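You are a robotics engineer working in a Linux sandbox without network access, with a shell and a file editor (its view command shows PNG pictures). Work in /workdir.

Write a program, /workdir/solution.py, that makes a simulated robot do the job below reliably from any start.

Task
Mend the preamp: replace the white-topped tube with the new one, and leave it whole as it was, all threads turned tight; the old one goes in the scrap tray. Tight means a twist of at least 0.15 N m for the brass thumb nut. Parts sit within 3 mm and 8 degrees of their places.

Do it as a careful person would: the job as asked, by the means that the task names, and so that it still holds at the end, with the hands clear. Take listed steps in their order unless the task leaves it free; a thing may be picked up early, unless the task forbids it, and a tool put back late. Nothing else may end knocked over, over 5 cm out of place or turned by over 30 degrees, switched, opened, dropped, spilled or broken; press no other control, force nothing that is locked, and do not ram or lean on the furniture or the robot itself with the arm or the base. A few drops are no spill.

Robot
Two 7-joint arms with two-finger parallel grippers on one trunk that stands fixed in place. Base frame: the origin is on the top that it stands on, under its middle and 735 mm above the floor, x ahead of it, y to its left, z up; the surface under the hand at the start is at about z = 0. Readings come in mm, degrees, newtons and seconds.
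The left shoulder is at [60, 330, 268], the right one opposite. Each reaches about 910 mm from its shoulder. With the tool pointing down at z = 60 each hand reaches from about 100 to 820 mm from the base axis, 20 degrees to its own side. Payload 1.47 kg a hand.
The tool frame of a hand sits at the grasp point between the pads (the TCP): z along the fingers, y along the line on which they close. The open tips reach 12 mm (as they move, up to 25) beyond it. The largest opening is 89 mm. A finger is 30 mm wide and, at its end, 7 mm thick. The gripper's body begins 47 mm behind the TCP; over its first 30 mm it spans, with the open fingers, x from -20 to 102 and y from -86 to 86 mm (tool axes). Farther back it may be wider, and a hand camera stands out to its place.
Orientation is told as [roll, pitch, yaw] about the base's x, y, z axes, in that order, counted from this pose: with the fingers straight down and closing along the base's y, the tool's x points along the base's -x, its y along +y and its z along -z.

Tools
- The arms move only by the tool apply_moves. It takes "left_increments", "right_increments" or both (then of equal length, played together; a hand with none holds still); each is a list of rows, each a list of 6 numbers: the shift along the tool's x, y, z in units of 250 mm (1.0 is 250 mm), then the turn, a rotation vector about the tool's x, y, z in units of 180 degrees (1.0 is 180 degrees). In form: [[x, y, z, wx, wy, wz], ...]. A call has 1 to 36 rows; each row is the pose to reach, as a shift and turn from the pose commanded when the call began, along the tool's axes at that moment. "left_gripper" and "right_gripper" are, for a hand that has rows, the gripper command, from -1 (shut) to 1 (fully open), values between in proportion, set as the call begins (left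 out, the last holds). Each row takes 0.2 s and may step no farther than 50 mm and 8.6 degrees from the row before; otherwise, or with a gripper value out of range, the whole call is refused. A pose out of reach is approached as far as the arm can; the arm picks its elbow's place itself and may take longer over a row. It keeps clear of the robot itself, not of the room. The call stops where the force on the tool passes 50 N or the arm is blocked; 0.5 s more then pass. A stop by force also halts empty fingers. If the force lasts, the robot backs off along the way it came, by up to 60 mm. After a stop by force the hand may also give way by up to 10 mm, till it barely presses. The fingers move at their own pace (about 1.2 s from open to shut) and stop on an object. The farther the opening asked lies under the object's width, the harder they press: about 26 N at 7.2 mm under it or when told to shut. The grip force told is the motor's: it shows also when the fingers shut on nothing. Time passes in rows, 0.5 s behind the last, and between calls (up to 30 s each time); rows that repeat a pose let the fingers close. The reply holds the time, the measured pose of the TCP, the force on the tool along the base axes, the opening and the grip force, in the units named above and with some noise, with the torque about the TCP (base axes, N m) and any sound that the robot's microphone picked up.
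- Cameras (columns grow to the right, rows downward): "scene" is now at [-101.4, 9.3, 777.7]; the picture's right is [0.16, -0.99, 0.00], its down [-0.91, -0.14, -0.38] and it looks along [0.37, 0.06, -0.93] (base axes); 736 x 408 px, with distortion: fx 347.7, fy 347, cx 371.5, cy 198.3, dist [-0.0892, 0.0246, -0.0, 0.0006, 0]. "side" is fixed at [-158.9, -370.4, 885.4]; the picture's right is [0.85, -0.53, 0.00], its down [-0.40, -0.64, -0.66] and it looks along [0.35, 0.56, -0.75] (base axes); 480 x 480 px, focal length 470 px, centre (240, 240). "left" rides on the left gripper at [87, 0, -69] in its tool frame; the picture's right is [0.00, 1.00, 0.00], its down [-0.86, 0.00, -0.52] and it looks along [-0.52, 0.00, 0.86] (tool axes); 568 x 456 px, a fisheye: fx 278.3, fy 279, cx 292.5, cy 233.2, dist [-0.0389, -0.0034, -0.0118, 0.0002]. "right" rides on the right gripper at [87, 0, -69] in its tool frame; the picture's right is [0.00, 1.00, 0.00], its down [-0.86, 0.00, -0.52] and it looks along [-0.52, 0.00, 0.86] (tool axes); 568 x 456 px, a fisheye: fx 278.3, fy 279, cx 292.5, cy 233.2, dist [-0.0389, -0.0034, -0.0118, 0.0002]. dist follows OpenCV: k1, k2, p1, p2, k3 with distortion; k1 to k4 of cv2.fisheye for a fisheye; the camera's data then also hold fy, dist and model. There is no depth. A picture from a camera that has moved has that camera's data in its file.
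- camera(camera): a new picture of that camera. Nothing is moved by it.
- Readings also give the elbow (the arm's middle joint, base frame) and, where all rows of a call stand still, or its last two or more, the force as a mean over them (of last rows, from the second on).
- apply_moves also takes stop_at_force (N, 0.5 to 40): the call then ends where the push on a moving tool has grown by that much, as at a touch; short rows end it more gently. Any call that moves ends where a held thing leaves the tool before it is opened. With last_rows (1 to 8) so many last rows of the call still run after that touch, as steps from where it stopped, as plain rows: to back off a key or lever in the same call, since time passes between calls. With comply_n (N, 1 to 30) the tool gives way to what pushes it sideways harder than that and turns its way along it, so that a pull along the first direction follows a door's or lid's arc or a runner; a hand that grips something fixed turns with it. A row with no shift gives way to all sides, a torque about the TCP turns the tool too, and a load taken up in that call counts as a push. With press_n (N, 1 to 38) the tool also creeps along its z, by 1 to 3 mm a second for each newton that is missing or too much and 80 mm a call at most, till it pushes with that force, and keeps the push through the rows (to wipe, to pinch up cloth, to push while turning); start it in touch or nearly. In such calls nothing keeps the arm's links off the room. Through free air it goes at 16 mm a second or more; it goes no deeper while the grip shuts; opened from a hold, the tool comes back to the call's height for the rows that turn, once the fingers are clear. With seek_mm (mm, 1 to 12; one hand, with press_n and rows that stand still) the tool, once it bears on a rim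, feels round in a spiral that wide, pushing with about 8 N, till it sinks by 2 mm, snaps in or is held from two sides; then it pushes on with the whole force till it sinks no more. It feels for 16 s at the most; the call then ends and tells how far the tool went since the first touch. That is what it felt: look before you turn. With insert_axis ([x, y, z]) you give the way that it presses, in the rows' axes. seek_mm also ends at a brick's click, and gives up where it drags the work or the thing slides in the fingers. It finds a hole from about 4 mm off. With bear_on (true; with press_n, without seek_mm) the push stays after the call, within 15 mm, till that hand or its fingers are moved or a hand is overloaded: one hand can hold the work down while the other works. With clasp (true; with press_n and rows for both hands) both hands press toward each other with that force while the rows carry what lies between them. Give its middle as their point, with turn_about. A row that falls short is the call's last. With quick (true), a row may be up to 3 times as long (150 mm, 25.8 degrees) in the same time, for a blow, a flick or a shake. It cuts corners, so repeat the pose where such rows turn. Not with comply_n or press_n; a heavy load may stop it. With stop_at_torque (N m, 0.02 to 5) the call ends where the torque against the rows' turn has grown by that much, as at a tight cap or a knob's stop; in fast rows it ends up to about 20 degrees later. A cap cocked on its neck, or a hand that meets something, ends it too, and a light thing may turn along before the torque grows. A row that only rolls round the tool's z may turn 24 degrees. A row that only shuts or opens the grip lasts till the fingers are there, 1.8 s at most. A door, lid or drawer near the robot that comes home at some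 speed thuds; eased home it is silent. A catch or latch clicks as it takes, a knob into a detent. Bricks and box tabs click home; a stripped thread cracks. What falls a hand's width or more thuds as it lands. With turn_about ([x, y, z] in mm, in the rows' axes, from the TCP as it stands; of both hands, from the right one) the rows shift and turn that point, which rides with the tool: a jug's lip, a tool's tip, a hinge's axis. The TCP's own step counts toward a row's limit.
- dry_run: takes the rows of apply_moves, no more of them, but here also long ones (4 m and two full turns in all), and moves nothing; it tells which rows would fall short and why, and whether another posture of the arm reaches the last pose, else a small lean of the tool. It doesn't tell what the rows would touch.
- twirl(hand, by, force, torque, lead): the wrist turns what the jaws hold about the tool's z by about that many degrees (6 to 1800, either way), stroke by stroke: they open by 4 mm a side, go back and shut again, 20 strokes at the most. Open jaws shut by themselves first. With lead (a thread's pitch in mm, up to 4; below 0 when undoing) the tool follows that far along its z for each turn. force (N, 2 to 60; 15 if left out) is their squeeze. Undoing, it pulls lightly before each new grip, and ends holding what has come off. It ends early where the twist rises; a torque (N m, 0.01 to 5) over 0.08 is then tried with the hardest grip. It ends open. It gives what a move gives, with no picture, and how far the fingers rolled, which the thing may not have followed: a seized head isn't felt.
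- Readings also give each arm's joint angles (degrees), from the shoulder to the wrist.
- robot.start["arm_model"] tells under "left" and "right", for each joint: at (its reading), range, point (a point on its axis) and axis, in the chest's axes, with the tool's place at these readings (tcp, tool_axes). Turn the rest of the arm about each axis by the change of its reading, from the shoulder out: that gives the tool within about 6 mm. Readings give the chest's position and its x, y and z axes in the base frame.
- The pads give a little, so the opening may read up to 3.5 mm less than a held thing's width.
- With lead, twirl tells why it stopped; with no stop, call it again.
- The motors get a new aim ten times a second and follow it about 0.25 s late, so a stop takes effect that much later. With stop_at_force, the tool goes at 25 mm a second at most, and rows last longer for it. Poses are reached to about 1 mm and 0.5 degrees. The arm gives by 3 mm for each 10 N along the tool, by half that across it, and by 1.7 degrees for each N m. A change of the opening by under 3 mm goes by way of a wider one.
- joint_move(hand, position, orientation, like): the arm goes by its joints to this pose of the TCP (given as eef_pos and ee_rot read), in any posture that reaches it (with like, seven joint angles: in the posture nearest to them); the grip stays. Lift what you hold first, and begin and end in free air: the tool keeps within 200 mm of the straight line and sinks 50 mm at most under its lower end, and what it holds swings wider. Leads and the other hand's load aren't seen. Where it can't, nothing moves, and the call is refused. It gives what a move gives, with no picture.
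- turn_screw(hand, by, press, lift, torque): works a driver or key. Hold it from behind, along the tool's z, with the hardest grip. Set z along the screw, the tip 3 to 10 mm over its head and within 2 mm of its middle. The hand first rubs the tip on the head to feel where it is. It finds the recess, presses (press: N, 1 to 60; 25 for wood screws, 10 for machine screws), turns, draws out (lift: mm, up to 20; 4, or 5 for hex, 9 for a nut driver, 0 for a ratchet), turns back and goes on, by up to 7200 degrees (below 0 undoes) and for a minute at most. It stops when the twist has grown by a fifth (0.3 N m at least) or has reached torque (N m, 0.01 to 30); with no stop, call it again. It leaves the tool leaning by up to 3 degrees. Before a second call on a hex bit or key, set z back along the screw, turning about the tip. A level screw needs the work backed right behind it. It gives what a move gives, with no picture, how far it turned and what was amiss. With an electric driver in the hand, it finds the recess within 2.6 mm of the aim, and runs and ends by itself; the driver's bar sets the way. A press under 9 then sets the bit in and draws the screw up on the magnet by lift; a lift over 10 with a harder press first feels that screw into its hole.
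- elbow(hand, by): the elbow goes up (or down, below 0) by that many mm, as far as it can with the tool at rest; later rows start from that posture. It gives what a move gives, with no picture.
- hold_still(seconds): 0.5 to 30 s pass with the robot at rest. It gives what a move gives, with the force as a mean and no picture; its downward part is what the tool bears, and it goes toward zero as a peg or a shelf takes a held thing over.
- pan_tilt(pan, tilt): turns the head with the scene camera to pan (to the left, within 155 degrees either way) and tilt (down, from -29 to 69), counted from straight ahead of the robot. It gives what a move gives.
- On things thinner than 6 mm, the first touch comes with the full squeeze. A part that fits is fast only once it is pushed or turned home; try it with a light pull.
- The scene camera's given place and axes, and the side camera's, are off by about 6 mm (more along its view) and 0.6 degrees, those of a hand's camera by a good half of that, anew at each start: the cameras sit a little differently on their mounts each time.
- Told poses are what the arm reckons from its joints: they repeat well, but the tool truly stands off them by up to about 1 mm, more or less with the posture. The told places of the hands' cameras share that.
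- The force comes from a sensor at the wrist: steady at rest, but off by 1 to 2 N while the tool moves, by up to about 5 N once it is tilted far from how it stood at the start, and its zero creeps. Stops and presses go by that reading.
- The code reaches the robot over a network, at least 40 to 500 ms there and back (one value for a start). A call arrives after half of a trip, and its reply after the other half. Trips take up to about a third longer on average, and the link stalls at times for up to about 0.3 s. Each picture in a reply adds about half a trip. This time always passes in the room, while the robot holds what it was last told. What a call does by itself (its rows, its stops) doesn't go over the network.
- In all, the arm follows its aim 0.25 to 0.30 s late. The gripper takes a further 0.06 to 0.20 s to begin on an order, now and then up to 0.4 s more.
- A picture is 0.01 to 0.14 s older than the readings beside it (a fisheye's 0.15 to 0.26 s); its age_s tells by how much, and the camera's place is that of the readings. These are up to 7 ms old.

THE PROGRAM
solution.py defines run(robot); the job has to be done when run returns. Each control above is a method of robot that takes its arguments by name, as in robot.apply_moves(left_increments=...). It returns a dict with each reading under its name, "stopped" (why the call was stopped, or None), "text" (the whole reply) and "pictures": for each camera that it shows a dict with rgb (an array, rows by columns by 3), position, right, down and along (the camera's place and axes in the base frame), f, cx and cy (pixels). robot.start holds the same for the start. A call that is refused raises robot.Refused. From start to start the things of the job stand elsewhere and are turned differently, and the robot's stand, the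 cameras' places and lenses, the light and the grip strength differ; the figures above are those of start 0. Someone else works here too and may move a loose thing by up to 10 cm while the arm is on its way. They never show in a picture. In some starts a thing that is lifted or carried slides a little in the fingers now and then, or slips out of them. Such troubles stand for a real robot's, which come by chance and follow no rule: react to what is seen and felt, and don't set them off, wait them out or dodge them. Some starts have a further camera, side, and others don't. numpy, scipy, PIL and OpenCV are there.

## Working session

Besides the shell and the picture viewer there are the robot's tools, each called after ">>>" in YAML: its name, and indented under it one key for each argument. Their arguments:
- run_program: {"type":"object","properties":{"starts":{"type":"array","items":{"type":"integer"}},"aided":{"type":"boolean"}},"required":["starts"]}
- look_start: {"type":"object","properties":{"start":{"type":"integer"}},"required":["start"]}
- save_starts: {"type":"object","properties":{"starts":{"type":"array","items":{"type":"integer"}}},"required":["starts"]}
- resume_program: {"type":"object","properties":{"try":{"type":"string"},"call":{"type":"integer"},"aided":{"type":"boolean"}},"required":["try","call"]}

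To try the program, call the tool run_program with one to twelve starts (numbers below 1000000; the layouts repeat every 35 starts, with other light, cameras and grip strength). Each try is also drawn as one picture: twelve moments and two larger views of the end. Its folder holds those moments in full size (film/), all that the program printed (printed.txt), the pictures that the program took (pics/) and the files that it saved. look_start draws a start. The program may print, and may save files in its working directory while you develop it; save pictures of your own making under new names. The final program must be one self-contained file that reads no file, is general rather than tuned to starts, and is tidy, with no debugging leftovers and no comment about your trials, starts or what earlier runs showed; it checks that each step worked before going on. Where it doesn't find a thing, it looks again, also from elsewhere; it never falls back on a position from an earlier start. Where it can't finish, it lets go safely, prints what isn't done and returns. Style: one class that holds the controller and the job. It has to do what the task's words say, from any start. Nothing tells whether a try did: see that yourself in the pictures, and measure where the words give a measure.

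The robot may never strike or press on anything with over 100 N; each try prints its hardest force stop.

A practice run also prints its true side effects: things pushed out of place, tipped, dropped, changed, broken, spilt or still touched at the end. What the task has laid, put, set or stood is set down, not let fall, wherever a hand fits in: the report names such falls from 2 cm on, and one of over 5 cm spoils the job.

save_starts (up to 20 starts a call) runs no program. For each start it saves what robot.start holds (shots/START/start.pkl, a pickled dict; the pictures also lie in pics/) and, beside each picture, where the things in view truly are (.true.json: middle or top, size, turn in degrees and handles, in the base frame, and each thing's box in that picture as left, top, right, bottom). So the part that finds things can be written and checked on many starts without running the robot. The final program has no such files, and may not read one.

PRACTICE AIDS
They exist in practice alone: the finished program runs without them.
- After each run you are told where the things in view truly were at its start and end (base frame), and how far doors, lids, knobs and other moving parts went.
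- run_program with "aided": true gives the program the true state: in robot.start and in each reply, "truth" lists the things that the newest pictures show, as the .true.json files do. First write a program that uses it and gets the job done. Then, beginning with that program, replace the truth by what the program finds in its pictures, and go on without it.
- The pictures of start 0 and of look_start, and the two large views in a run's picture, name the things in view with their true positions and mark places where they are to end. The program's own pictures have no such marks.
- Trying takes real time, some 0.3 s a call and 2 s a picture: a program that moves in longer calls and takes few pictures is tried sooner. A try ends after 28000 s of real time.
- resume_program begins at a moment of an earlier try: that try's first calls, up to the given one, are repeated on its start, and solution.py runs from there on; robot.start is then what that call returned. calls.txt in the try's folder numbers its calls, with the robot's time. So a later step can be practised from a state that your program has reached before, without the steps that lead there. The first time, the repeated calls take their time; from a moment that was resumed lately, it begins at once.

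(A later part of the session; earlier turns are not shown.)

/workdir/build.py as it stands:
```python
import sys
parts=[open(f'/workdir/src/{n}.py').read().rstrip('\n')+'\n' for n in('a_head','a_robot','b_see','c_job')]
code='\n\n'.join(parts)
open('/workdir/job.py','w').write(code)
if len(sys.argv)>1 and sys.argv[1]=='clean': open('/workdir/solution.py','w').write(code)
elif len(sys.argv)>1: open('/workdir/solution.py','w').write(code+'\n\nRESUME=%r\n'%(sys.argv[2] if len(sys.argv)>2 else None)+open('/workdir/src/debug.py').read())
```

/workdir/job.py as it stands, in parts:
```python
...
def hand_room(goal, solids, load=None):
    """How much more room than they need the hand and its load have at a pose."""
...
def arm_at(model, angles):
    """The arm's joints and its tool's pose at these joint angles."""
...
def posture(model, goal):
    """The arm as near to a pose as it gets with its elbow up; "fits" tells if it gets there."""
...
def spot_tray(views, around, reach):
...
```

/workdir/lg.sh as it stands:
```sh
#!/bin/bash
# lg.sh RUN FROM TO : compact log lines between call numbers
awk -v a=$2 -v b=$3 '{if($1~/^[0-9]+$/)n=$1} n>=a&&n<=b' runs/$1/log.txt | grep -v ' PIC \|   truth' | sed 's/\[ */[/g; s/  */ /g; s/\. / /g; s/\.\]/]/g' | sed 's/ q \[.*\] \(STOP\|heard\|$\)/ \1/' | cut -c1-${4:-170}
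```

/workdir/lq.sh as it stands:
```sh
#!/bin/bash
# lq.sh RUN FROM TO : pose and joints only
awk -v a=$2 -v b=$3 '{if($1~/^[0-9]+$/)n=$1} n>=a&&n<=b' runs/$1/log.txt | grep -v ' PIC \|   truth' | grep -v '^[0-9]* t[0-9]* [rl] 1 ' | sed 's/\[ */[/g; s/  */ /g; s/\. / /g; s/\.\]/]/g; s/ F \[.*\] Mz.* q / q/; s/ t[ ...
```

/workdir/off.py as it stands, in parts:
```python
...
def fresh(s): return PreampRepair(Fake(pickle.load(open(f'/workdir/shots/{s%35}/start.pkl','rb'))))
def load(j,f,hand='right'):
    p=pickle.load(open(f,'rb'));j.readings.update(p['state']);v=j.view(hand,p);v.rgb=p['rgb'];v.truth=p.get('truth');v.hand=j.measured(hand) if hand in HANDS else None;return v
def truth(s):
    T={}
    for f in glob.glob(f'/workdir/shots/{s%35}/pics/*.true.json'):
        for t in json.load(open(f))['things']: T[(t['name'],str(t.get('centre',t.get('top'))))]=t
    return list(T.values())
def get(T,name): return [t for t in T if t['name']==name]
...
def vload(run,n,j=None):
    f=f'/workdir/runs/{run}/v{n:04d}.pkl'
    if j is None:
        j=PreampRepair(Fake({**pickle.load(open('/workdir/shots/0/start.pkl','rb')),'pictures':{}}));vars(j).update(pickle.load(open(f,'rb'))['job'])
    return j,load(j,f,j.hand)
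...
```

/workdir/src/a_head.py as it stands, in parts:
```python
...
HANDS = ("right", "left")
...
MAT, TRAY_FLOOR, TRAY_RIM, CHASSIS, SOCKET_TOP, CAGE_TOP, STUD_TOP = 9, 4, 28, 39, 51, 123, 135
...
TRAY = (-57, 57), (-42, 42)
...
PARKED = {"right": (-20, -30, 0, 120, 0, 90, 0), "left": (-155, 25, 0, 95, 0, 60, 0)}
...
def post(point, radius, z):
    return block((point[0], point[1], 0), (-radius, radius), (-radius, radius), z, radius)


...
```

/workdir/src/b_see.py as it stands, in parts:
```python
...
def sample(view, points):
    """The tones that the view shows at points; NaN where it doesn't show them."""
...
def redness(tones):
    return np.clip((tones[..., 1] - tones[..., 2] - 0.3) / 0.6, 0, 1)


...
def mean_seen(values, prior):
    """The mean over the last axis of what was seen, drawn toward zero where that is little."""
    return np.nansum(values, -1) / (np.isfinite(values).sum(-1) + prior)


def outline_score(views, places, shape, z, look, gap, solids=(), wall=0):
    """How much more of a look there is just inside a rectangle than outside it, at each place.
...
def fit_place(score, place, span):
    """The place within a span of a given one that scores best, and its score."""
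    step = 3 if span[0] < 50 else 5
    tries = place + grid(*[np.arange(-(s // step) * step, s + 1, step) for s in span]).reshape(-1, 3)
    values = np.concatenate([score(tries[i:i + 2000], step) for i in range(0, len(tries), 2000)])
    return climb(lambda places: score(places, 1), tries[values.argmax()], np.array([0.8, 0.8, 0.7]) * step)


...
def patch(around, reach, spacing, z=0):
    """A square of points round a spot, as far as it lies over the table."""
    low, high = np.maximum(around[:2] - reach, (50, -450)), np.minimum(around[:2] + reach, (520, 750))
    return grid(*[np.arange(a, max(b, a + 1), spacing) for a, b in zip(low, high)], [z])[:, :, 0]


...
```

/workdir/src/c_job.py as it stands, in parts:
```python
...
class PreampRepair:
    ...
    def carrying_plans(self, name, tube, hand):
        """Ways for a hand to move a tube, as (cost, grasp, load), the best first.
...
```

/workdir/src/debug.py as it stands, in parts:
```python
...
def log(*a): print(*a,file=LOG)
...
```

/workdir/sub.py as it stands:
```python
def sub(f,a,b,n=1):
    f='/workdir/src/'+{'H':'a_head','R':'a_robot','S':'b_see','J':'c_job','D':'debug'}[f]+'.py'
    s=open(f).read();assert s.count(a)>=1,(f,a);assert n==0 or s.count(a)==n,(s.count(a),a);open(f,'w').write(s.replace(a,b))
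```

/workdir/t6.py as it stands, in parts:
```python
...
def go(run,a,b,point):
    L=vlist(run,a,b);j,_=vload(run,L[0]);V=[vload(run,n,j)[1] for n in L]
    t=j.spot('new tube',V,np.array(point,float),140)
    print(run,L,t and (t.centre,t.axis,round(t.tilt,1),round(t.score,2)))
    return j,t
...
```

```bash
cd /workdir; python3 - <<'E'
import pickle
p=pickle.load(open('runs/033_start12/v0391.pkl','rb'));print(list(p['state'].keys()))
print({k:v for k,v in p['state'].items() if 'hear' in k or 'sound' in k})
E
./lg.sh 033_start12 450 480 200; echo; ./lg.sh 033_start12 283 292 200
```

```text
['stopped', 'time', 'left_eef_pos', 'left_ee_rot', 'left_force', 'left_moment', 'left_grip_width', 'left_grasp_force', 'left_joint angles', 'left_elbow', 'right_eef_pos', 'right_ee_rot', 'right_force', 'right_moment', 'right_grip_width', 'right_grasp_force', 'right_joint angles', 'right_elbow', 'chest position', 'chest axes', 'head pan, tilt', "left joints allow a turn about the tool's z of", 'left_mean force', 'right_mean force', "right joints allow a turn about the tool's z of", 'stopped in row 6 (left hand)', 'stopped in row 5 (right hand)', 'stopped in row 4 (right hand)', 'stopped in row 6 (right hand)', 'heard', 'stopped in row 7 (right hand)']
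{'heard': 'snap'}
 = fit_place [195.75, 151.1, 0.15] 0.58
## tighten the right nut after call 450 00:20:41 preamp [195.7 151.1 0.1]
452 t787 r 19 [292.2 -98 116.7] [-0 0 90] F [0.4 -0.4 -0.1] Mz 0.01 w 88.7 
453 t788 r 1 [292.3 -97.9 116.8] [-0 0 90] F [0.5 -0.3 0.1] Mz 0.01 w 88.7 
456 t793 r 21 [326.5 11.1 136.1] [0 -0 -150] F [0.1 -0.5 -0.3] Mz 0.01 w 88.7 
457 t794 r 1 [326.6 11.3 136 ] [0 -0 -150] F [0.4 -0.5 0 ] Mz 0.01 w 88.7 
459 t795 r J {'by': 200} [326.6 11.3 136 ] [0 -0 -150] F [0.4 -0.4 0 ] Mz 0.01 w 88.7 
461 t800 r 22 [201.6 -8.5 116.3] [0 -0 0] F [0.6 -0.4 0 ] Mz 0.01 w 88.7 
462 t801 r 1 [201.5 -8.6 116.5] [0 -0 0] F [0.4 -0.5 0 ] Mz 0.01 w 88.7 
463 t802 r 1 [201.6 -8.6 116.6] [0 -0 0] F [0.3 -0.5 0 ] Mz 0.01 w 88.7 
 = spot_nut {centre=[291.37, -7.75, 16.44] axis=[0.0, 0.0, 1.0] tilt=0.0 score=0.92}
465 t804 r J {'by': 200} [201.6 -8.6 115.7] [0 -0 0] F [0.3 -0.4 0 ] Mz 0.01 w 88.7 
467 t806 r 1 {'gripper': -0.1} [201.6 -8.4 116 ] [0 -0 0] F [0.3 -0.4 -0.2] Mz 0.01 w 40.1 
468 t808 r 6 [292.2 -7.6 107.9] [-0 0 -15] F [0.3 -0.3 0 ] Mz 0.01 w 40.1 
469 t809 r 1 [291.8 -7.6 107.9] [-0 0 -15] F [0.5 -0.6 0 ] Mz 0.01 w 40.1 
 = climb [291.5, -8.06, 16.44] 0.78
471 t813 r 15 {'stop_at_force': 8} [291.3 -8 37.5] [-0 0 -15] F [0.3 -0.5 -0.3] Mz 0.01 w 40.1 
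472 t815 r 1 {'gripper': -1.0} [291.4 -8 37.6] [-0 0 -15] F [0.5 -0.4 -0.3] Mz 0.01 w 0.0 
!! the fingers missed the right nut
## let go after call 472 00:21:07 preamp [195.7 151.1 0.1]
473 t816 r 5 [291 -7.4 107.5] [0 -0 -15] F [0.3 -0.5 -0.2] Mz 0.01 w 0.0 
## draw back after call 473 00:21:08 preamp [195.7 151.1 0.1]
474 t817 r J {'by': 200} [291 -7.4 107.3] [-0 -0 -15] F [0.4 -0.7 -0.4] Mz 0.01 w 0.0 
476 t820 r 1 {'gripper': 1.0} [291 -7.4 107.2] [-0 -0 -15] F [0.6 -0.6 -0.3] Mz 0.01 w 88.7 
477 t824 r 17 [360.2 -29.9 366.8] [0 0 -135] F [0.5 -0.5 -0.4] Mz 0.01 w 88.7 
478 t825 r J [360.2 -29.2 366.3] [0 -0 -135] F [0.5 -0.6 -0.2] Mz 0.01 w 88.7 
## tighten the right nut after call 478 00:21:13 preamp [195.7 151.1 0.1]
480 t831 r 22 [270.4 8 223 ] [0 -0 -52] F [0.5 -0.6 -0.3] Mz 0.01 w 88.7 

283 t510 r 1 {'gripper': 0.01} [195.6 130.8 223.6] [-0 -0 90] F [0.3 -0.4 -0.2] Mz 0.01 w 44.8 
284 t516 r 22 [194.9 124.7 179.3] [0 -0 -119] F [0.1 -0.7 -0.3] Mz 0.01 w 44.8 
285 t517 r 3 [195.2 124.5 174.6] [0 -0 -105] F [0.3 -0.5 -0.1] Mz 0.01 w 44.8 
286 t518 r 1 [195.2 124.6 174.6] [0 -0 -105] F [0.3 -0.4 -0.1] Mz 0.01 w 44.8 
 = fit_tube [193.7, 122.78, 77.0] 0.21
288 t521 r 14 {'stop_at_force': 8} [195.1 124.1 105.2] [0 -0 -105] F [0.2 -0.4 -0.1] Mz 0.01 w 44.8 
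289 t523 r 1 {'gripper': -1.0} [195.1 124.4 105.4] [-0 0 -105] F [0.4 -0.6 0.2] Mz 0.01 w 26.8 
290 t525 r 6 [194.6 124.4 121.5] [-0 0 -105] F [0.2 -0.4 -0.5] Mz 0.01 w 26.8 heard: pop
291 t526 r 4 [195.1 124 175.2] [-0 0 -105] F [0 -0.2 -0.5] Mz 0.01 w 26.8 
```

```bash
cd /workdir; ./lg.sh 033_start22 322 372 200; grep '   truth' runs/033_start22/log.txt | sed -n 7,9p | cut -c1-600
```

```text
322 t664 r 1 [264.5 198.5 222.9] [-0 0 -180] F [-1.3 -0.1 0.1] Mz 0.0 w 88.3 
325 t669 r 15 [244.2 179.1 222.7] [0 0 90] F [-1.2 0.2 0.1] Mz 0.01 w 88.3 
326 t670 r 1 [244.3 179.2 222.8] [0 0 90] F [-1.3 0.2 0.1] Mz 0.01 w 88.3 
 = fit_place [244.21, 198.32, 0.04] 0.79
 = whiteness 0.22
 = whiteness -1.11
329 t675 r 1 {'gripper': 0.01} [244.3 179.2 222.7] [0 0 90] F [-1.3 0.2 -0.3] Mz 0.01 w 45.0 
330 t680 r 22 [244.2 172.8 179.4] [0 -0 -119] F [-1.1 0.1 -0.1] Mz 0.01 w 45.0 
331 t681 r 3 [244.2 172.8 175.7] [-0 -0 -105] F [-1.1 0 -0.2] Mz 0.0 w 45.0 
332 t682 r 1 [244.2 172.8 175.6] [-0 -0 -105] F [-1 0.2 -0.2] Mz 0.01 w 45.0 
 = fit_tube [243.63, 171.18, 77.0] 0.21
334 t686 r 15 {'stop_at_force': 8} [244.6 172.2 105.3] [0 0 -105] F [-1.1 0.1 -0.2] Mz 0.01 w 45.0 
335 t688 r 1 {'gripper': -1.0} [244.6 172.1 105.2] [0 0 -105] F [-1.3 0.1 0 ] Mz 0.01 w 26.7 
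336 t690 r 6 [244.1 172 121.2] [0 0 -105] F [-1.2 0.3 -0.5] Mz 0.01 w 26.7 heard: pop
337 t692 r 4 [244.2 172.6 175.3] [0 0 -105] F [-1 0.1 -0.4] Mz 0.01 w 26.7 
339 t696 r 16 [261.7 -218.7 139.1] [0 0 -105] F [-1.2 -0.1 -0.4] Mz 0.01 w 26.7 
340 t697 r 1 [262 -218.4 139.3] [0 -0 -105] F [-1.2 0 -0.5] Mz 0.01 w 26.7 
 = spot_tray None
343 t704 r 21 [300.2 -3.8 143.5] [0 0 -15] F [-1 0 -0.4] Mz 0.0 w 26.7 
 nuts []
344 t707 r 13 {'stop_at_force': 5} [300.8 -5.2 81 ] [-0 -0 -15] F [-1.3 0.1 -0.3] Mz 0.01 w 26.7 
345 t709 r 10 {'stop_at_force': 4} [300.9 -5 74.3] [-0 -0 -15] F [-1.2 0 0.2] Mz 0.01 w 26.7 STOP stopped in row 6 (right hand): the force on the tool changed by as much as was asked; the commanded po
346 t710 r 1 {'gripper': -0.13} [300.9 -5 74.3] [-0 -0 -15] F [-1.3 0.2 -0.1] Mz 0.01 w 38.8 
347 t712 r 5 [301 -5.4 144 ] [-0 -0 -15] F [-1.3 0 -0.1] Mz 0.0 w 38.8 
!! the tray isn't where it was
## let go after call 347 00:19:40 preamp [244.2 198.3 0 ]
348 t714 r 5 [300.9 -4.7 214.5] [-0 -0 -15] F [-1.1 0.5 -0.2] Mz 0.0 w 38.8 
## draw back after call 348 00:19:41 preamp [244.2 198.3 0 ]
350 t716 r 1 {'gripper': 1.0} [300.9 -4.7 214.5] [-0 -0 -15] F [-1.2 0.2 -0.1] Mz -0.01 w 88.3 
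351 t721 r 22 [347.6 -16.2 317.7] [0 -0 -98] F [-0.5 0.2 -0.1] Mz 0.0 w 88.3 
352 t724 r 11 [361 -29.8 365.8] [-0 -0 -135] F [-1.2 -0.1 -0.1] Mz 0.0 w 88.3 
353 t725 r J [360.9 -29.6 365.9] [-0 -0 -135] F [-1.1 0.1 0 ] Mz 0.01 w 88.3 
## put the old tube in the tray after call 353 00:19:47 preamp [244.2 198.3 0 ]
355 t731 r 22 [277.9 -92.2 146.9] [-0 0 75] F [-1.2 0.2 0 ] Mz 0.01 w 88.3 
356 t732 r 1 [277.9 -92.2 146.9] [-0 0 75] F [-1 0.2 -0.1] Mz 0.0 w 88.3 
357 t733 r 1 [277.9 -92.2 146.9] [-0 0 75] F [-1.2 0.2 -0.1] Mz 0.0 w 88.3 
360 t739 r 21 [379.6 39.3 146.1] [0 -0 -150] F [-1.2 0.1 -0.3] Mz 0.01 w 88.3 
361 t740 r 1 [379.5 39.2 146.2] [0 0 -150] F [-1.3 0 -0.1] Mz 0.01 w 88.3 
364 t746 r 22 [255.4 72.5 145.7] [0 0 -60] F [-1.1 0.1 -0.5] Mz 0.01 w 88.3 
365 t747 r 1 [255.9 72.2 145.7] [0 0 -60] F [-1.2 -0.2 -0.4] Mz 0.0 w 88.3 
366 t748 r 1 [255.9 72.2 145.7] [0 0 -60] F [-1.2 -0.1 -0.3] Mz 0.01 w 88.3 
 = spot_tube {centre=[300.21, -5.49, 46.0] axis=[0.0, 0.0, 1.0] tilt=0.0 score=0.36}
369 t752 r 8 [217.1 -140.3 128.4] [0 0 -60] F [-1 0.1 -0.1] Mz 0.01 w 88.3 
370 t753 r 1 [217.1 -140.3 128.3] [-0 0 -60] F [-1.3 0.1 -0.5] Mz 0.01 w 88.3 
   truth [(tube cage, 231, -3, 51, -90, 0), (tube, 245, 225, 77, -90, 0), (tube, 336, -15, 46, 5, 0), (brass thu, 285, 42, 16, 135, 0), (brass thu, 340, 43, 16, 71, 0), (white-top, 301, -5, 46, 0, 0), (scrap tra, 257, -227, 4, -113, None), (tube prea, 269, 199, 72, -90, 0), (preamp bo, 275, 199, 12, -90, 0), (scrap tra, 257, -227, 14, -113, 0)]
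   truth [(tube cage, 231, -3, 51, -90, 0), (tube, 245, 225, 77, -90, 0), (tube, 336, -15, 46, 5, 0), (brass thu, 285, 42, 16, 135, 0), (brass thu, 340, 43, 16, 71, 0), (white-top, 301, -5, 46, 0, 0), (scrap tra, 257, -227, 4, -113, None), (tube prea, 269, 199, 72, -90, 0), (preamp bo, 275, 199, 12, -90, 0), (scrap tra, 257, -227, 14, -113, 0)]
   truth [(tube cage, 231, -3, 51, -90, 0), (tube, 245, 225, 77, -90, 0), (tube, 336, -15, 46, 5, 0), (brass thu, 285, 42, 16, 135, 0), (brass thu, 340, 43, 16, 71, 0), (white-top, 301, -5, 46, 0, 0), (scrap tra, 257, -227, 4, -113, None), (tube prea, 269, 199, 72, -90, 0), (scrap tra, 257, -227, 14, -113, 0), (preamp bo, 275, 199, 12, -90, 0)]
```

```bash
cd /workdir; awk '/fingers missed/{f=1} f&&/   truth/{print; n++} n>1{exit}' runs/033_start12/log.txt | cut -c1-500; ./lg.sh 033_start12 478 530 160 | grep '=\|##\|!!'; python3 - <<'E'
from off import *
j,v=vload('033_start22',341)
cv2.imwrite('v/m.png',v.rgb[:,:,::-1])
print(j.last_seen['tray'],j.loose['tray'])
E
```

```text
   truth [(tube cage, 196, 151, 81, -90, 0), (tube, 195, 176, 77, -90, 0), (tube, 195, 125, 78, -90, 0), (brass thu, 237, -9, 16, 94, 0), (brass thu, 262, -63, 16, 69, 0), (white-top, 228, -222, 41, -90, 0), (scrap tra, 225, -227, 4, -82, None), (tube prea, 219, 150, 72, -90, 0), (preamp bo, 225, 150, 12, -90, 0), (scrap tra, 225, -227, 14, -82, 0)]
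   truth [(tube cage, 196, 151, 81, -90, 0), (tube, 195, 176, 77, -90, 0), (tube, 195, 125, 78, -90, 0), (brass thu, 237, -9, 16, 94, 0), (brass thu, 262, -63, 16, 69, 0), (white-top, 228, -222, 41, -90, 0), (scrap tra, 225, -227, 4, -82, None), (tube prea, 219, 150, 72, -90, 0), (preamp bo, 225, 150, 12, -90, 0), (scrap tra, 225, -227, 14, -82, 0)]
## tighten the right nut after call 478 00:21:13 preamp [195.7 151.1 0.1]
 = spot_nut None
 = spot_nut {centre=[262.59, -63.03, 16.06] axis=[0.0, 0.0, 1.0] tilt=0.0 score=0.93}
 = spot_nut {centre=[262.5, -63.03, 15.5] axis=[0.0, 0.0, 1.0] tilt=0.0 score=0.93}
 = climb [263.44, -63.1, 15.5] 0.81
[ 261.8  -218.16   28.  ] namespace(middle=array([ 261.8 , -218.16,   14.  ]), axes=array([[-0.94, -0.35,  0.  ],
       [ 0.35, -0.94,  0.  ],
       [ 0.  ,  0.  ,  1.  ]]), corner=10, top=28, half=array([57., 42., 14.]))
```

View /workdir/v/m.png

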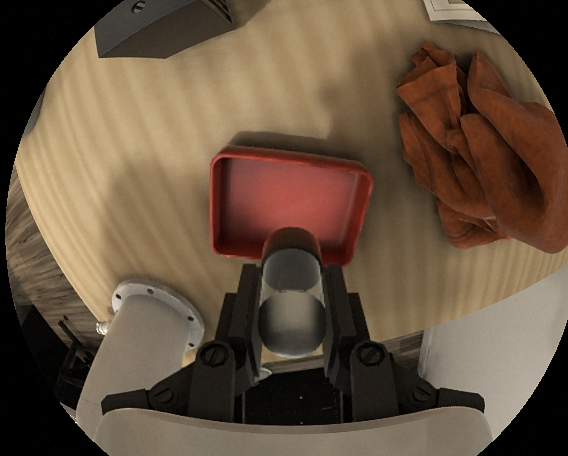

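```bash
cd /workdir; python3 - <<'E'
from off import *
j,v=vload('033_start22',341);views=[v];around=j.last_seen['tray'];reach=160
plane = patch(around, reach + 60, 3, TRAY_RIM / 2)
red0 = mean_seen(np.stack([redness(sample(view, plane)) for view in views], -1), 0.01)
red = cv2.morphologyEx(np.uint8(red0 > 0.45), cv2.MORPH_CLOSE, np.ones((5, 5), np.uint8))
red = cv2.morphologyEx(red, cv2.MORPH_OPEN, np.ones((5, 5), np.uint8))
count, labels = cv2.connectedComponents(red)
for label in range(1, count):
    points = plane[labels == label][:, :2].astype(np.float32)
    middle, size, turn = cv2.minAreaRect(points)
    print(len(points),middle,size,turn)
    if len(points)>100: print([fit_place(lambda places, gap: outline_score(views, places, TRAY, TRAY_RIM, redness, gap + 1),np.r_[middle, turn + quarter], (18, 18, 12)) for quarter in (0, 90)])
print(outline_score(views,np.array([[257,-227,-113-90.]]),TRAY,TRAY_RIM,redness,2),outline_score(views,np.array([[257,-227,-113.]]),TRAY,TRAY_RIM,redness,2))
R=np.nan_to_num(redness(v.tones))
a=cv2.resize(np.uint8(np.hstack([red0,red])*255),None,fx=2,fy=2,interpolation=0)
b=np.uint8(R*255);out=np.zeros((max(a.shape[0],b.shape[0]),a.shape[1]+b.shape[1]),np.uint8);out[:a.shape[0],:a.shape[1]]=a;out[:b.shape[0],a.shape[1]:]=b
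cv2.imwrite('v/m.png',out)
for p in ((290,190),(240,200),(290,153),(470,150),(150,150)): print(v.rgb[p[1],p[0]],v.tones[p[1],p[0]])
E
```

```text
131 (208.4000244140625, -244.35684204101562) (32.199378967285156, 42.93250274658203) 63.43495178222656
[(array([ 226.7 , -261.08,   66.65]), np.float64(0.14962890671520698)), (array([ 230.  , -266.78,  141.5 ]), np.float64(0.1399966153231534))]
354 (285.5, -246.15682983398438) (66.0, 69.0) 90.0
[(array([ 265.25, -250.43,   74.  ]), np.float64(0.18382984399795532)), (array([ 266.  , -238.13,  195.81]), np.float64(0.12243867501979921))]
[0.52] [0.07]
[175  84  72] [4.75 0.71 0.14]
[128  70  62] [4.52 0.58 0.11]
[93 50 35] [4.17 0.56 0.29]
[82 45 28] [3.99 0.6  0.48]
[179 153 113] [5.04 0.15 0.29]
```

View /workdir/v/m.png

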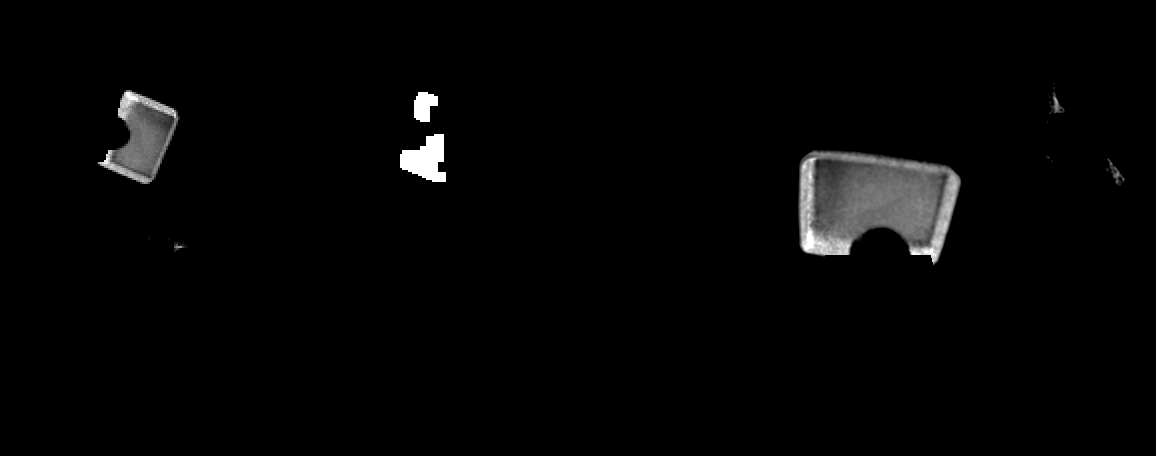

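```bash
cd /workdir; cat > t12.py <<'E'
from off import *
import job,re,sys
def red2(tones): return np.clip((tones[..., 1] - tones[..., 2] - 0.25) / 0.3, 0, 1)
old=job.redness
for d in sorted(glob.glob('runs/02[6-9]_*')+glob.glob('runs/03[13]_*')):
    run=d[5:];s=int(run.split('start')[1])
    try: lines=open(d+'/log.txt').read().split('\n')
    except: continue
    T=[t for t in truth(s) if t['name']=='scrap tray'][0];c=np.array(T.get('centre',T.get('top')))[:2]
    L=[];first=True
    for l in lines:
        if ' PIC ' in l: L.append(int(l.split()[0]))
        if '= spot_tray' in l:
            use=L if first and L[0]<20 else L[-1:]
            j,_=vload(run,use[-1]);V=[]
            for n in use:
                st=pickle.load(open(f'{d}/v{n:04d}.pkl','rb'))['job'];V.append(load(j,f'{d}/v{n:04d}.pkl',st['hand']))
            out=[]
            for f in (old,red2):
                job.redness=f
                t=spot_tray(V,np.r_[c,0],700 if len(use)>1 else 160);out.append(t and ((t.centre[:2]-c).round(),round(t.score,2)))
            print(run,len(use),out);first=False
E
python3 t12.py
```

```text
026_start0 8 [(array([-2.,  6.]), np.float64(0.5)), (array([-1.,  3.]), np.float64(0.63))]
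026_start10 7 [(array([7., 7.]), np.float64(0.5)), (array([4., 7.]), np.float64(0.61))]
026_start16 8 [(array([-3.,  9.]), np.float64(0.41)), (array([-0.,  8.]), np.float64(0.56))]
026_start16 1 [(array([1., 4.]), np.float64(0.51)), (array([0., 0.]), np.float64(0.54))]
026_start2 8 [(array([-4., 10.]), np.float64(0.47)), (array([-3.,  8.]), np.float64(0.64))]
026_start2 1 [(array([ 1., -1.]), np.float64(0.54)), (array([ 1., -1.]), np.float64(0.57))]
026_start2 1 [(array([1., 1.]), np.float64(0.49)), (array([1., 1.]), np.float64(0.52))]
026_start24 8 [(array([-3., 12.]), np.float64(0.44)), (array([-1., 10.]), np.float64(0.54))]
026_start7 8 [(array([6., 5.]), np.float64(0.44)), (array([4., 4.]), np.float64(0.63))]
026_start7 1 [(array([-0.,  0.]), np.float64(0.52)), (array([-0.,  0.]), np.float64(0.56))]
031_start0 8 [(array([-2.,  6.]), np.float64(0.48)), (array([-0.,  3.]), np.float64(0.6))]
031_start10 7 [(array([6., 8.]), np.float64(0.49)), (array([5., 7.]), np.float64(0.59))]
031_start10 1 [(array([ 0., -0.]), np.float64(0.51)), (array([0., 0.]), np.float64(0.54))]
031_start10 1 [(array([-1., -4.]), np.float64(0.47)), (array([1., 5.]), np.float64(0.47))]
031_start12 8 [(array([ 4., 10.]), np.float64(0.5)), (array([3., 8.]), np.float64(0.56))]
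031_start18 8 [(array([3., 8.]), np.float64(0.48)), (array([-0.,  8.]), np.float64(0.61))]
031_start22 8 [(array([-2.,  9.]), np.float64(0.36)), (array([4., 9.]), np.float64(0.51))]
031_start23 8 [(array([ 1., 20.]), np.float64(0.4)), (array([3., 4.]), np.float64(0.51))]
031_start24 8 [(array([-4., 11.]), np.float64(0.43)), (array([-1.,  9.]), np.float64(0.53))]
031_start34 8 [(array([-2., -1.]), np.float64(0.41)), (array([ 2., -7.]), np.float64(0.47))]
031_start34 1 [(array([1., 1.]), np.float64(0.63)), (array([1., 1.]), np.float64(0.66))]
031_start34 1 [(array([1., 1.]), np.float64(0.62)), (array([1., 1.]), np.float64(0.65))]
031_start4 8 [(array([1., 5.]), np.float64(0.6)), (array([1., 4.]), np.float64(0.79))]
031_start4 1 [(array([ 0., -0.]), np.float64(0.52)), (array([ 0., -0.]), np.float64(0.55))]
031_start6 8 [(array([ 5., 10.]), np.float64(0.47)), (array([2., 9.]), np.float64(0.59))]
033_start0 8 [(array([-2.,  5.]), np.float64(0.51)), (array([-0.,  3.]), np.float64(0.64))]
033_start12 8 [(array([ 4., 10.]), np.float64(0.42)), (array([3., 8.]), np.float64(0.48))]
033_start12 1 [(array([-0.,  0.]), np.float64(0.53)), (array([-0.,  0.]), np.float64(0.58))]
033_start18 8 [(array([3., 9.]), np.float64(0.49)), (array([0., 7.]), np.float64(0.62))]
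033_start18 1 [(array([-1.,  2.]), np.float64(0.64)), (array([-1.,  2.]), np.float64(0.68))]
033_start22 8 [None, (array([5., 9.]), np.float64(0.46))]
033_start22 1 [None, (array([-0.,  0.]), np.float64(0.58))]
033_start22 1 [(array([-0., -2.]), np.float64(0.68)), (array([-0., -1.]), np.float64(0.73))]
033_start22 1 [(array([-0., -0.]), np.float64(0.57)), (array([-6.,  2.]), np.float64(0.59))]
033_start23 8 [(array([3., 6.]), np.float64(0.42)), (array([3., 4.]), np.float64(0.51))]
033_start24 8 [(array([-4., 12.]), np.float64(0.43)), (array([-2.,  9.]), np.float64(0.51))]
033_start6 8 [(array([ 5., 11.]), np.float64(0.47)), (array([2., 9.]), np.float64(0.59))]
033_start6 1 [(array([-0., -0.]), np.float64(0.54)), (array([ 0., -0.]), np.float64(0.57))]
```

```bash
cd /workdir; python3 - <<'E'
from sub import sub
sub('S','np.clip((tones[..., 1] - tones[..., 2] - 0.3) / 0.6, 0, 1)','np.clip((tones[..., 1] - tones[..., 2] - 0.25) / 0.3, 0, 1)')
E
./lq.sh 033_start0 56 92 200; echo; ./lq.sh 033_start24 41 78 200;  ./lq.sh 033_start24 170 190 200
```

```text
 = spot_tube {centre=[86, 2207, 37] axis=[0, 0, 1] tilt=0 score=07}
 = spot_tube {centre=[86, 2207, 37] axis=[0, 0, 1] tilt=0 score=07}
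57 r J {'by': 200} [135 207 226] [0 -0 -15] q[55 16 31 100 -9 67 -77] 
59 r 22 [339 17 358] [-0 0 -115] q[36 -6 14 102 2 84 -15] 
60 r 6 [361 -28 366] [-0 0 -135] q[32 -10 12 105 2 85 -2] 
61 r J [360 -29 366] [-0 0 -135] q[45 -10 0 105 0 85 0] 
62 r J [357 -438 379 ] [0 0 160] q[-20 -30 0 120 0 90 0] 
63 l J [385 482 420] [-0 -0 -155] q[-25 -20 0 105 0 95 0] 
66 l 22 [220 173 242] [-3 -18 118] q[15 -41 29 144 8 88 -29] 
67 l 15 [84 215 133] [-0 -30 60] q[58 -59 44 169 17 86 -48] 
 = fit_tube [877, 2215, 37] 02
70 l 15 {'stop_at_force': 8} [83 215 63] [0 -30 60] q[67 -38 40 175 12 65 -33] 
72 l 6 [83 216 79] [-0 -30 60] q[68 -42 38 174 12 70 -34] 
73 l 4 [82 215 133] [-0 -30 60] q[69 -52 33 169 8 84 -38] 
!! there is no clear way for the arm
## set the new tube down after call 73 00:07:55 preamp [194 148 -0 ]
!! there is no clear way for the arm
## draw back after call 73 00:08:02 preamp [194 148 -0 ]
75 l 22 [290 216 314] [-3 -13 142] q[24 -33 5 131 -2 94 -11] 
76 l 18 [386 481 421] [-0 0 -155] q[-1 -21 -17 105 -6 95 7] 
77 l J [386 482 421 ] [-0 0 -155] q[-24 -20 0 105 0 95 0] 
## set the new tube down after call 77 00:08:28 preamp [194 148 -0 ]
79 l 22 [435 135 351] [-6 -18 117] q[6 -1 29 97 -13 96 -29] 
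80 l 18 [283 -71 144 ] [-0 -30 60] q[31 25 46 107 -38 83 -27] 
 nuts [(218, -90), (82, -90)]
81 l 13 {'stop_at_force': 5} [283 -71 80] [-0 -30 60] q[34 32 43 109 -42 77 -22] 
82 l 10 {'stop_at_force': 4} [284 -71 72] [-0 -30 60] q[34 33 42 109 -43 76 -22] STOP stopped in row 7 (left hand): the force on the tool changed by as much as was asked; the commanded pose now li
84 l 5 [284 -72 142] [-0 -30 60] q[32 25 45 107 -37 83 -28] 
## let go after call 84 00:08:56 preamp [194 148 -0 ]
85 l 5 [283 -72 212] [-0 -30 60] q[31 20 47 102 -33 90 -33] 
## draw back after call 85 00:08:57 preamp [194 148 -0 ]
86 l J {'by': 200} [283 -72 212 ] [-0 -30 60] q[46 16 29 102 -28 88 -37] 
89 l 22 [460 261 360] [-6 -11 148] q[14 -6 2 102 -9 94 -18] 
90 l 16 [384 480 423] [-0 0 -155] q[-5 -21 -15 105 -5 96 6] 
91 l J [386 481 421] [-0 -0 -155] q[-24 -20 0 105 0 95 1] 
## stand the new tube ready after call 91 00:09:08 preamp [194 148 -0 ]

 = fit_nut [2449, 1351, 136] 0
 = fit_nut [2434, 2678, 136] 07
 = fit_nut [2475, 1359, 136] 0
 = fit_nut [2477, 2677, 136] 08
 = fit_nut [246, 1305, 136] 09
 = fit_nut [2461, 264, 136] 03
 = fit_nut [2442, 1312, 136] 08
 = fit_nut [2435, 2631, 136] 01
 = fit_place [2452, 1998, 09] 09
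 = spot_tray {centre=[1973, -2089, 28] score=04}
 = spot_tube {centre=[1558, 4048, 149] axis=[-09, 05, -03] tilt=91 score=09}
## stand the new tube ready after call 41 00:06:22 preamp [245 199 0]
43 r 22 [359 -19 361] [-0 0 -141] q[75 -10 -26 105 -4 84 11] 
44 r 2 [360 -29 366] [-0 0 -135] q[75 -11 -26 105 -5 85 4] 
45 r J [359 -29 366] [-0 0 -135] q[46 -10 0 105 0 85 0] 
46 r J [358 -439 378] [-0 -0 160] q[-20 -30 0 120 0 90 0] 
47 l J [385 482 421] [0 -0 -155] q[-25 -20 0 105 0 95 0] 
49 l 12 [246 404 114] [-0 0 -180] q[-19 -54 -4 177 -4 57 -19] 
53 l 15 [155 544 129] [0 0 -90] q[-60 -44 -6 170 -5 54 28] 
 = spot_tube {centre=[1556, 4048, 149] axis=[-0, 04, -03] tilt=91 score=07}
56 dry left hand would fall short: row 20, 21 (row 20: the arm would meet the robot's body; short by 68 mm and 0 degrees; no clear posture reaches the last pose from here)
57 dry left hand would fall short: row 20, 21 (row 20: the arm would meet the robot's body; short by 68 mm and 0 degrees; no clear posture reaches the last pose from here)
58 dry left hand would fall short: row 20, 21 (row 20: the arm would meet the robot's body; short by 6 mm and 6 degrees; no clear posture reaches the last pose from here)
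59 dry left hand would fall short: row 21 (row 21: the arm would meet the robot's body; short by 58 mm and 0 degrees; no clear posture reaches the last pose from here; it does with the tool turned by 
60 dry left hand would fall short: row 8, 9 (row 8: the arm would meet the robot's body; short by 3 mm and 3 degrees; no clear posture reaches the last pose from here)
61 dry left hand would fall short: row 8, 9 (row 8: the arm would meet the robot's body; short by 3 mm and 3 degrees; no clear posture reaches the last pose from here)
62 dry left hand would fall short: row 10 (row 10: the arm would meet the robot's body; short by 68 mm and 3 degrees; no clear posture reaches the last pose from here)
63 dry left hand would fall short: row 10 (row 10: the arm would meet the robot's body; short by 68 mm and 3 degrees; no clear posture reaches the last pose from here)
65 l 12 [386 482 421] [0 0 -155] q[-33 -20 6 105 2 95 -2] 
66 l J [386 482 421] [0 -0 -155] q[-25 -20 0 105 0 95 0] 
67 l J [-467 577 160] [0 -0 -25] q[-152 25 -4 95 2 60 -1] 
68 r J [360 -30 366] [-0 0 -135] q[45 -10 0 105 0 85 0] 
69 dry right hand would fall short: row 17 (row 17: the arm would meet the robot's body; short by 63 mm and 0 degrees; no clear posture reaches the last pose from here)
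70 dry right hand would fall short: row 17 (row 17: the arm would meet the robot's body; short by 63 mm and 0 degrees; no clear posture reaches the last pose from here)
71 dry right hand would fall short: row 15, 16, 17 (row 15: the arm would meet the other arm; short by 28 mm and 5 degrees; no clear posture reaches the last pose from here)
72 dry right hand would fall short: row 15, 16, 17 (row 15: the arm would meet the other arm; short by 28 mm and 5 degrees; no clear posture reaches the last pose from here)
73 dry right hand would fall short: row 15, 16, 17 (row 15: the arm would meet the other arm; short by 41 mm and 7 degrees; no clear posture reaches the last pose from here)
74 dry right hand would fall short: row 15, 16, 17 (row 15: the arm would meet the other arm; short by 41 mm and 7 degrees; no clear posture reaches the last pose from here)
75 dry right hand would fall short: row 15, 16, 17 (row 15: the arm would meet the other arm; short by 6 mm and 1 degrees; no clear posture reaches the last pose from here)
76 dry right hand would fall short: row 16, 17 (row 16: the arm would meet the robot's body; short by 6 mm and 1 degrees; no clear posture reaches the last pose from here)
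!! the fingers found no room round the new tube
## let go after call 76 00:07:27 preamp [245 199 0]
77 r 2 [360 -29 366] [-0 0 -135] q[45 -10 0 105 0 85 0] 
## draw back after call 77 00:07:28 preamp [245 199 0]
170 dry left hand would fall short: row 4 (row 4: the arm would meet the robot's body; short by 69 mm and 0 degrees; no clear posture reaches the last pose from here; it does with the tool turned by [
172 l 12 [385 481 421] [0 0 -155] q[-14 -21 -8 105 -3 95 3] 
173 l J [386 481 421] [-0 -0 -155] q[-24 -20 -1 105 0 95 0] 
174 l J [-467 577 160] [0 0 -25] q[-151 25 -4 95 2 60 -1] 
175 r J [360 -30 366 ] [-0 0 -135] q[46 -10 0 105 0 85 0] 
176 dry right hand would fall short: row 15, 16, 17 (row 15: the arm would meet the other arm; short by 10 mm and 2 degrees; no clear posture reaches the last pose from here)
177 dry right hand would fall short: row 15, 16, 17 (row 15: the arm would meet the other arm; short by 10 mm and 2 degrees; no clear posture reaches the last pose from here)
178 dry right hand would fall short: row 15, 16, 17 (row 15: the arm would meet the other arm; short by 16 mm and 3 degrees; another posture of the arm reaches the last pose)
181 r 17 [175 393 109] [0 -30 161] q[69 74 13 24 18 82 88] 
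 LOW elbow [155, -50, 297]
 LOW elbow [156, -50, 297]
 = fit_tube [1569, 4041, 149] 06
184 r 15 {'stop_at_force': 8} [176 392 39] [0 -30 161] q[67 78 18 30 13 74 86] 
 LOW elbow [160, -50, 281]
 LOW elbow [159, -49, 282]
186 r 6 [176 393 55] [0 -30 161] q[67 76 18 31 13 74 86] 
 LOW elbow [161, -51, 291]
187 r 4 [176 392 110 ] [0 -30 161] q[68 74 18 26 13 81 89] 
 LOW elbow [158, -50, 301]
!! there is no clear way for the arm
```

```bash
cd /workdir; cat t6.py; grep -n 'spot_tube' runs/033_start24/log.txt; sed -n '/^56 dry/,/^63 dry/p' runs/033_start24/log.txt
```

```text
from off import *
def go(run,a,b,point):
    L=vlist(run,a,b);j,_=vload(run,L[0]);V=[vload(run,n,j)[1] for n in L]
    t=j.spot('new tube',V,np.array(point,float),140)
    print(run,L,t and (t.centre,t.axis,round(t.tilt,1),round(t.score,2)))
    return j,t
def plans(j,t,name='new tube'):
  for h in HANDS:
    t0=time.time();P=j.carrying_plans(name,t,h);print('  ',h,len(P),f'{time.time()-t0:.1f}s')
    for c,g,l in P[:2]:
        d=next(j.drops(l,h));ax=d.tool@g.tool.T@t.axis
        print('    ',round(c),'lay' if l.lying else 'stand',g.position,'lean',round(np.degrees(np.arccos(min(1,-g.tool[2,2])))),'open',g.opening,'->',d.position,'way',round(bearing(ax)),'j4',round(posture(j.models[h],raised(g,70)).angles[3]))
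if __name__=='__main__':
  for a in(('031_start24',43,62,(155,404,14)),('031_start24',66,80,(155,404,14)),('031_start22',43,62,(244,339,23)),('026_start10',44,62,(331,598,14)),('026_start2',43,62,(338,330,36))):
    j,t=go(*a)
    if t: plans(j,t)
  for run in('031_start23','031_start0','031_start6','031_start18'):
    L=vlist(run,280,400);j,v=vload(run,L[-1]);print(run,j.loose['tray'].middle);plans(j,j.fitted_tube(j.socket),'old tube')
53:   = spot_tube {centre=[155.68, 404.48, 14.39] axis=[-0.89, 0.45, -0.03] tilt=91.7 score=0.39}
67:   = spot_tube {centre=[155.66, 404.08, 14.39] axis=[-0.9, 0.44, -0.03] tilt=91.7 score=0.37}
108:   = spot_tube {centre=[155.34, 403.18, 14.39] axis=[-0.88, 0.47, -0.03] tilt=91.7 score=0.34}
145:   = spot_tube {centre=[155.43, 404.17, 14.39] axis=[-0.91, 0.42, -0.03] tilt=91.7 score=0.33}
186:   = spot_tube {centre=[154.81, 403.37, 14.39] axis=[-0.86, 0.51, -0.03] tilt=91.7 score=0.33}
56 dry left hand would fall short: row 20, 21 (row 20: the arm would meet the robot's body; short by 68.0 mm and 0.0 degrees; no clear posture reaches the last pose from here)
57 dry left hand would fall short: row 20, 21 (row 20: the arm would meet the robot's body; short by 68.0 mm and 0.0 degrees; no clear posture reaches the last pose from here)
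58 dry left hand would fall short: row 20, 21 (row 20: the arm would meet the robot's body; short by 6.0 mm and 6.0 degrees; no clear posture reaches the last pose from here)
59 dry left hand would fall short: row 21 (row 21: the arm would meet the robot's body; short by 58.0 mm and 0.0 degrees; no clear posture reaches the last pose from here; it does with the tool turned by [-25.0, 6.0, 15.0] degrees about 
60 dry left hand would fall short: row 8, 9 (row 8: the arm would meet the robot's body; short by 3.0 mm and 3.0 degrees; no clear posture reaches the last pose from here)
61 dry left hand would fall short: row 8, 9 (row 8: the arm would meet the robot's body; short by 3.0 mm and 3.0 degrees; no clear posture reaches the last pose from here)
62 dry left hand would fall short: row 10 (row 10: the arm would meet the robot's body; short by 68.0 mm and 3.0 degrees; no clear posture reaches the last pose from here)
63 dry left hand would fall short: row 10 (row 10: the arm would meet the robot's body; short by 68.0 mm and 3.0 degrees; no clear posture reaches the last pose from here)
```

```bash
cd /workdir; python3 build.py; cat > t13.py <<'E'
from t6 import *
j,t=go('033_start24',43,55,(155,404,14))
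j.hand='left'
for h in HANDS:
    P=j.carrying_plans('new tube',t,h);print(h,len(P))
    base=post(j.models['left'].point[0],63,(0,330))
    for c,g,l in P[:14]:
        a=posture(j.models[h],g);w=g.position-247*g.tool[:,2]
        print('  ',round(c),'lay' if l.lying else 'stand',g.position,'z',g.tool[:,2],'x',g.tool[:,0],'open',g.opening,'base room',round(hand_room(g,[base]),0),'wrist r',round(np.hypot(*(w-base.middle)[:2])),a.angles.round())
print(j.models['left'].point)
E
python3 t13.py; ls runs/033_start24/film | head -20
```

```text
033_start24 [51, 55] (array([155.68, 404.3 ,  14.39]), array([-0.89,  0.45, -0.03]), np.float64(91.7), np.float64(0.37))
right 13
   59 lay [173.67 395.33  38.73] z [-0.23  0.12 -0.97] x [ 0.86 -0.43 -0.26] open 42 base room 9.0 wrist r 175 [77. 70.  0. 40. 16. 67. 98.]
   59 lay [173.67 395.33  38.73] z [-0.23  0.12 -0.97] x [ 0.86 -0.43 -0.26] open 54 base room 6.0 wrist r 175 [77. 70.  0. 40. 16. 67. 98.]
   60 lay [161.95 401.18  32.9 ] z [-0.45  0.22 -0.87] x [-0.78  0.39  0.5 ] open 54 base room 6.0 wrist r 213 [ 74.  69.   0.  47.  33.  63. -94.]
   62 lay [161.95 401.18  32.9 ] z [-0.45  0.22 -0.87] x [-0.78  0.39  0.5 ] open 42 base room 6.0 wrist r 213 [ 74.  69.   0.  47.  33.  63. -94.]
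   67 lay [173.67 395.33  38.73] z [-0.23  0.12 -0.97] x [-0.86  0.43  0.26] open 54 base room 5.0 wrist r 175 [ 77.  70.   0.  40.  16.  67. -82.]
   69 lay [173.67 395.33  38.73] z [-0.23  0.12 -0.97] x [-0.86  0.43  0.26] open 42 base room 5.0 wrist r 175 [ 77.  70.   0.  40.  16.  67. -82.]
   69 lay [153.44 405.42  31.71] z [-0.63  0.32 -0.71] x [-0.63  0.32  0.71] open 54 base room 10.0 wrist r 250 [  71.   71.    0.   47.   50.   65. -106.]
   71 lay [153.44 405.42  31.71] z [-0.63  0.32 -0.71] x [-0.63  0.32  0.71] open 42 base room 10.0 wrist r 250 [  71.   71.    0.   47.   50.   65. -106.]
   72 lay [175.58 392.98  39.87] z [-0.39  0.31 -0.87] x [-0.68  0.54  0.5 ] open 46 base room 8.0 wrist r 213 [ 74.  59.   0.  63.  36.  51. -89.]
   76 lay [161.95 401.18  32.9 ] z [-0.45  0.22 -0.87] x [ 0.78 -0.39 -0.5 ] open 42 base room 9.0 wrist r 213 [74. 69.  0. 47. 33. 63. 86.]
   76 lay [161.95 401.18  32.9 ] z [-0.45  0.22 -0.87] x [ 0.78 -0.39 -0.5 ] open 54 base room 7.0 wrist r 213 [74. 69.  0. 47. 33. 63. 86.]
   96 lay [155.14 404.57  28.96] z [-0.78  0.39 -0.5 ] x [-0.45  0.22  0.87] open 54 base room 13.0 wrist r 287 [  68.   77.    0.   43.   65.   72. -115.]
   98 lay [155.14 404.57  28.96] z [-0.78  0.39 -0.5 ] x [-0.45  0.22  0.87] open 42 base room 16.0 wrist r 287 [  68.   77.    0.   43.   65.   72. -115.]
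left 8
   54 lay [161.95 401.18  32.9 ] z [-0.45  0.22 -0.87] x [-0.78  0.39  0.5 ] open 54 base room 6.0 wrist r 213 [ -9. -24.  -0. 178. -21.  53. 162.]
   56 lay [161.95 401.18  32.9 ] z [-0.45  0.22 -0.87] x [-0.78  0.39  0.5 ] open 42 base room 6.0 wrist r 213 [ -9. -24.  -0. 178. -21.  53. 162.]
   56 lay [151.65 407.7   32.54] z [-0.48  0.13 -0.87] x [-0.84  0.22  0.5 ] open 46 base room 6.0 wrist r 216 [-16. -23.  -0. 178. -19.  54. 164.]
   58 lay [162.39 402.35  39.4 ] z [-0.48  0.13 -0.87] x [-0.84  0.22  0.5 ] open 46 base room 12.0 wrist r 226 [-14. -23.  -0. 176. -17.  56. 165.]
   66 lay [151.65 407.7   39.04] z [-0.48  0.13 -0.87] x [ 0.84 -0.22 -0.5 ] open 46 base room 13.0 wrist r 216 [-16. -26.  -0. 178. -18.  56. -17.]
   76 lay [151.65 407.7   32.54] z [-0.48  0.13 -0.87] x [ 0.84 -0.22 -0.5 ] open 46 base room 13.0 wrist r 216 [-16. -23.  -0. 178. -19.  54. -16.]
   78 lay [161.95 401.18  32.9 ] z [-0.45  0.22 -0.87] x [ 0.78 -0.39 -0.5 ] open 42 base room 9.0 wrist r 213 [ -9. -24.  -0. 178. -21.  53. -18.]
   78 lay [161.95 401.18  32.9 ] z [-0.45  0.22 -0.87] x [ 0.78 -0.39 -0.5 ] open 54 base room 7.0 wrist r 213 [ -9. -24.  -0. 178. -21.  53. -18.]
[[ 60.  330.    0. ]
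 [ 60.  330.    0. ]
 [-12.5 217.6 260.7]
 [ 27.2 243.8 283. ]
 [304.6 441.6 367.7]
 [304.6 441.6 367.7]
 [364.9 488.4 270.9]]
00_0s.png
01_18s.png
02_33s.png
03_51s.png
04_91s.png
05_113s.png
06_131s.png
07_155s.png
08_183s.png
09_220s.png
10_249s.png
11_279s.png
```

View /workdir/runs/033_start24/film/11_279s.png

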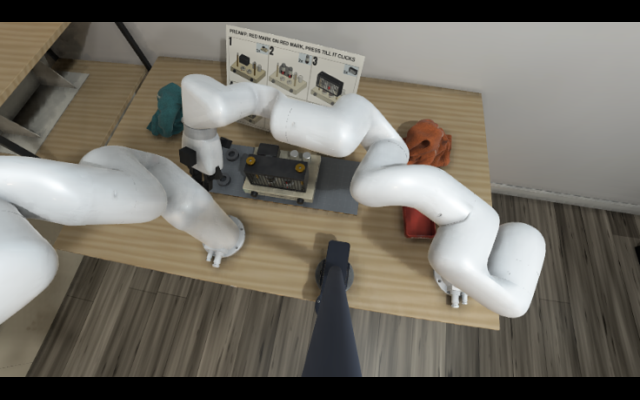

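```bash
cd /workdir; python3 - <<'E'
from off import *
j=fresh(24);m=j.models['left'];print(m.axis,m.at,m.range if hasattr(m,'range') else '')
print(arm_at(m,PARKED['left']).joints)
E
sed -n '/^69 dry/,/^76 dry/p' runs/033_start24/log.txt
```

```text
[[ 0.    0.   -1.  ]
 [-0.82  0.57  0.  ]
 [ 0.28  0.41 -0.87]
 [-0.53  0.82  0.22]
 [-0.82 -0.56  0.13]
 [-0.56  0.83 -0.  ]
 [ 0.    0.    1.  ]] [-55.57 -29.85  26.04 124.9   12.78  82.67 145.7 ] [[-175.  175.]
 [-116.  118.]
 [-175.  175.]
 [  -3.  181.]
 [-175.  175.]
 [ -95.  178.]
 [-175.  175.]]
[[  59.9   330.    268.1 ]
 [  59.9   330.    268.1 ]
 [ -52.37  382.32  533.72]
 [ -95.44  402.47  511.46]
 [-399.42  544.15  407.4 ]
 [-399.42  544.15  407.4 ]
 [-468.27  576.31  310.34]]
69 dry right hand would fall short: row 17 (row 17: the arm would meet the robot's body; short by 63.0 mm and 0.0 degrees; no clear posture reaches the last pose from here)
70 dry right hand would fall short: row 17 (row 17: the arm would meet the robot's body; short by 63.0 mm and 0.0 degrees; no clear posture reaches the last pose from here)
71 dry right hand would fall short: row 15, 16, 17 (row 15: the arm would meet the other arm; short by 28.0 mm and 5.0 degrees; no clear posture reaches the last pose from here)
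72 dry right hand would fall short: row 15, 16, 17 (row 15: the arm would meet the other arm; short by 28.0 mm and 5.0 degrees; no clear posture reaches the last pose from here)
73 dry right hand would fall short: row 15, 16, 17 (row 15: the arm would meet the other arm; short by 41.0 mm and 7.0 degrees; no clear posture reaches the last pose from here)
74 dry right hand would fall short: row 15, 16, 17 (row 15: the arm would meet the other arm; short by 41.0 mm and 7.0 degrees; no clear posture reaches the last pose from here)
75 dry right hand would fall short: row 15, 16, 17 (row 15: the arm would meet the other arm; short by 6.0 mm and 1.0 degrees; no clear posture reaches the last pose from here)
76 dry right hand would fall short: row 16, 17 (row 16: the arm would meet the robot's body; short by 6.0 mm and 1.0 degrees; no clear posture reaches the last pose from here)
```

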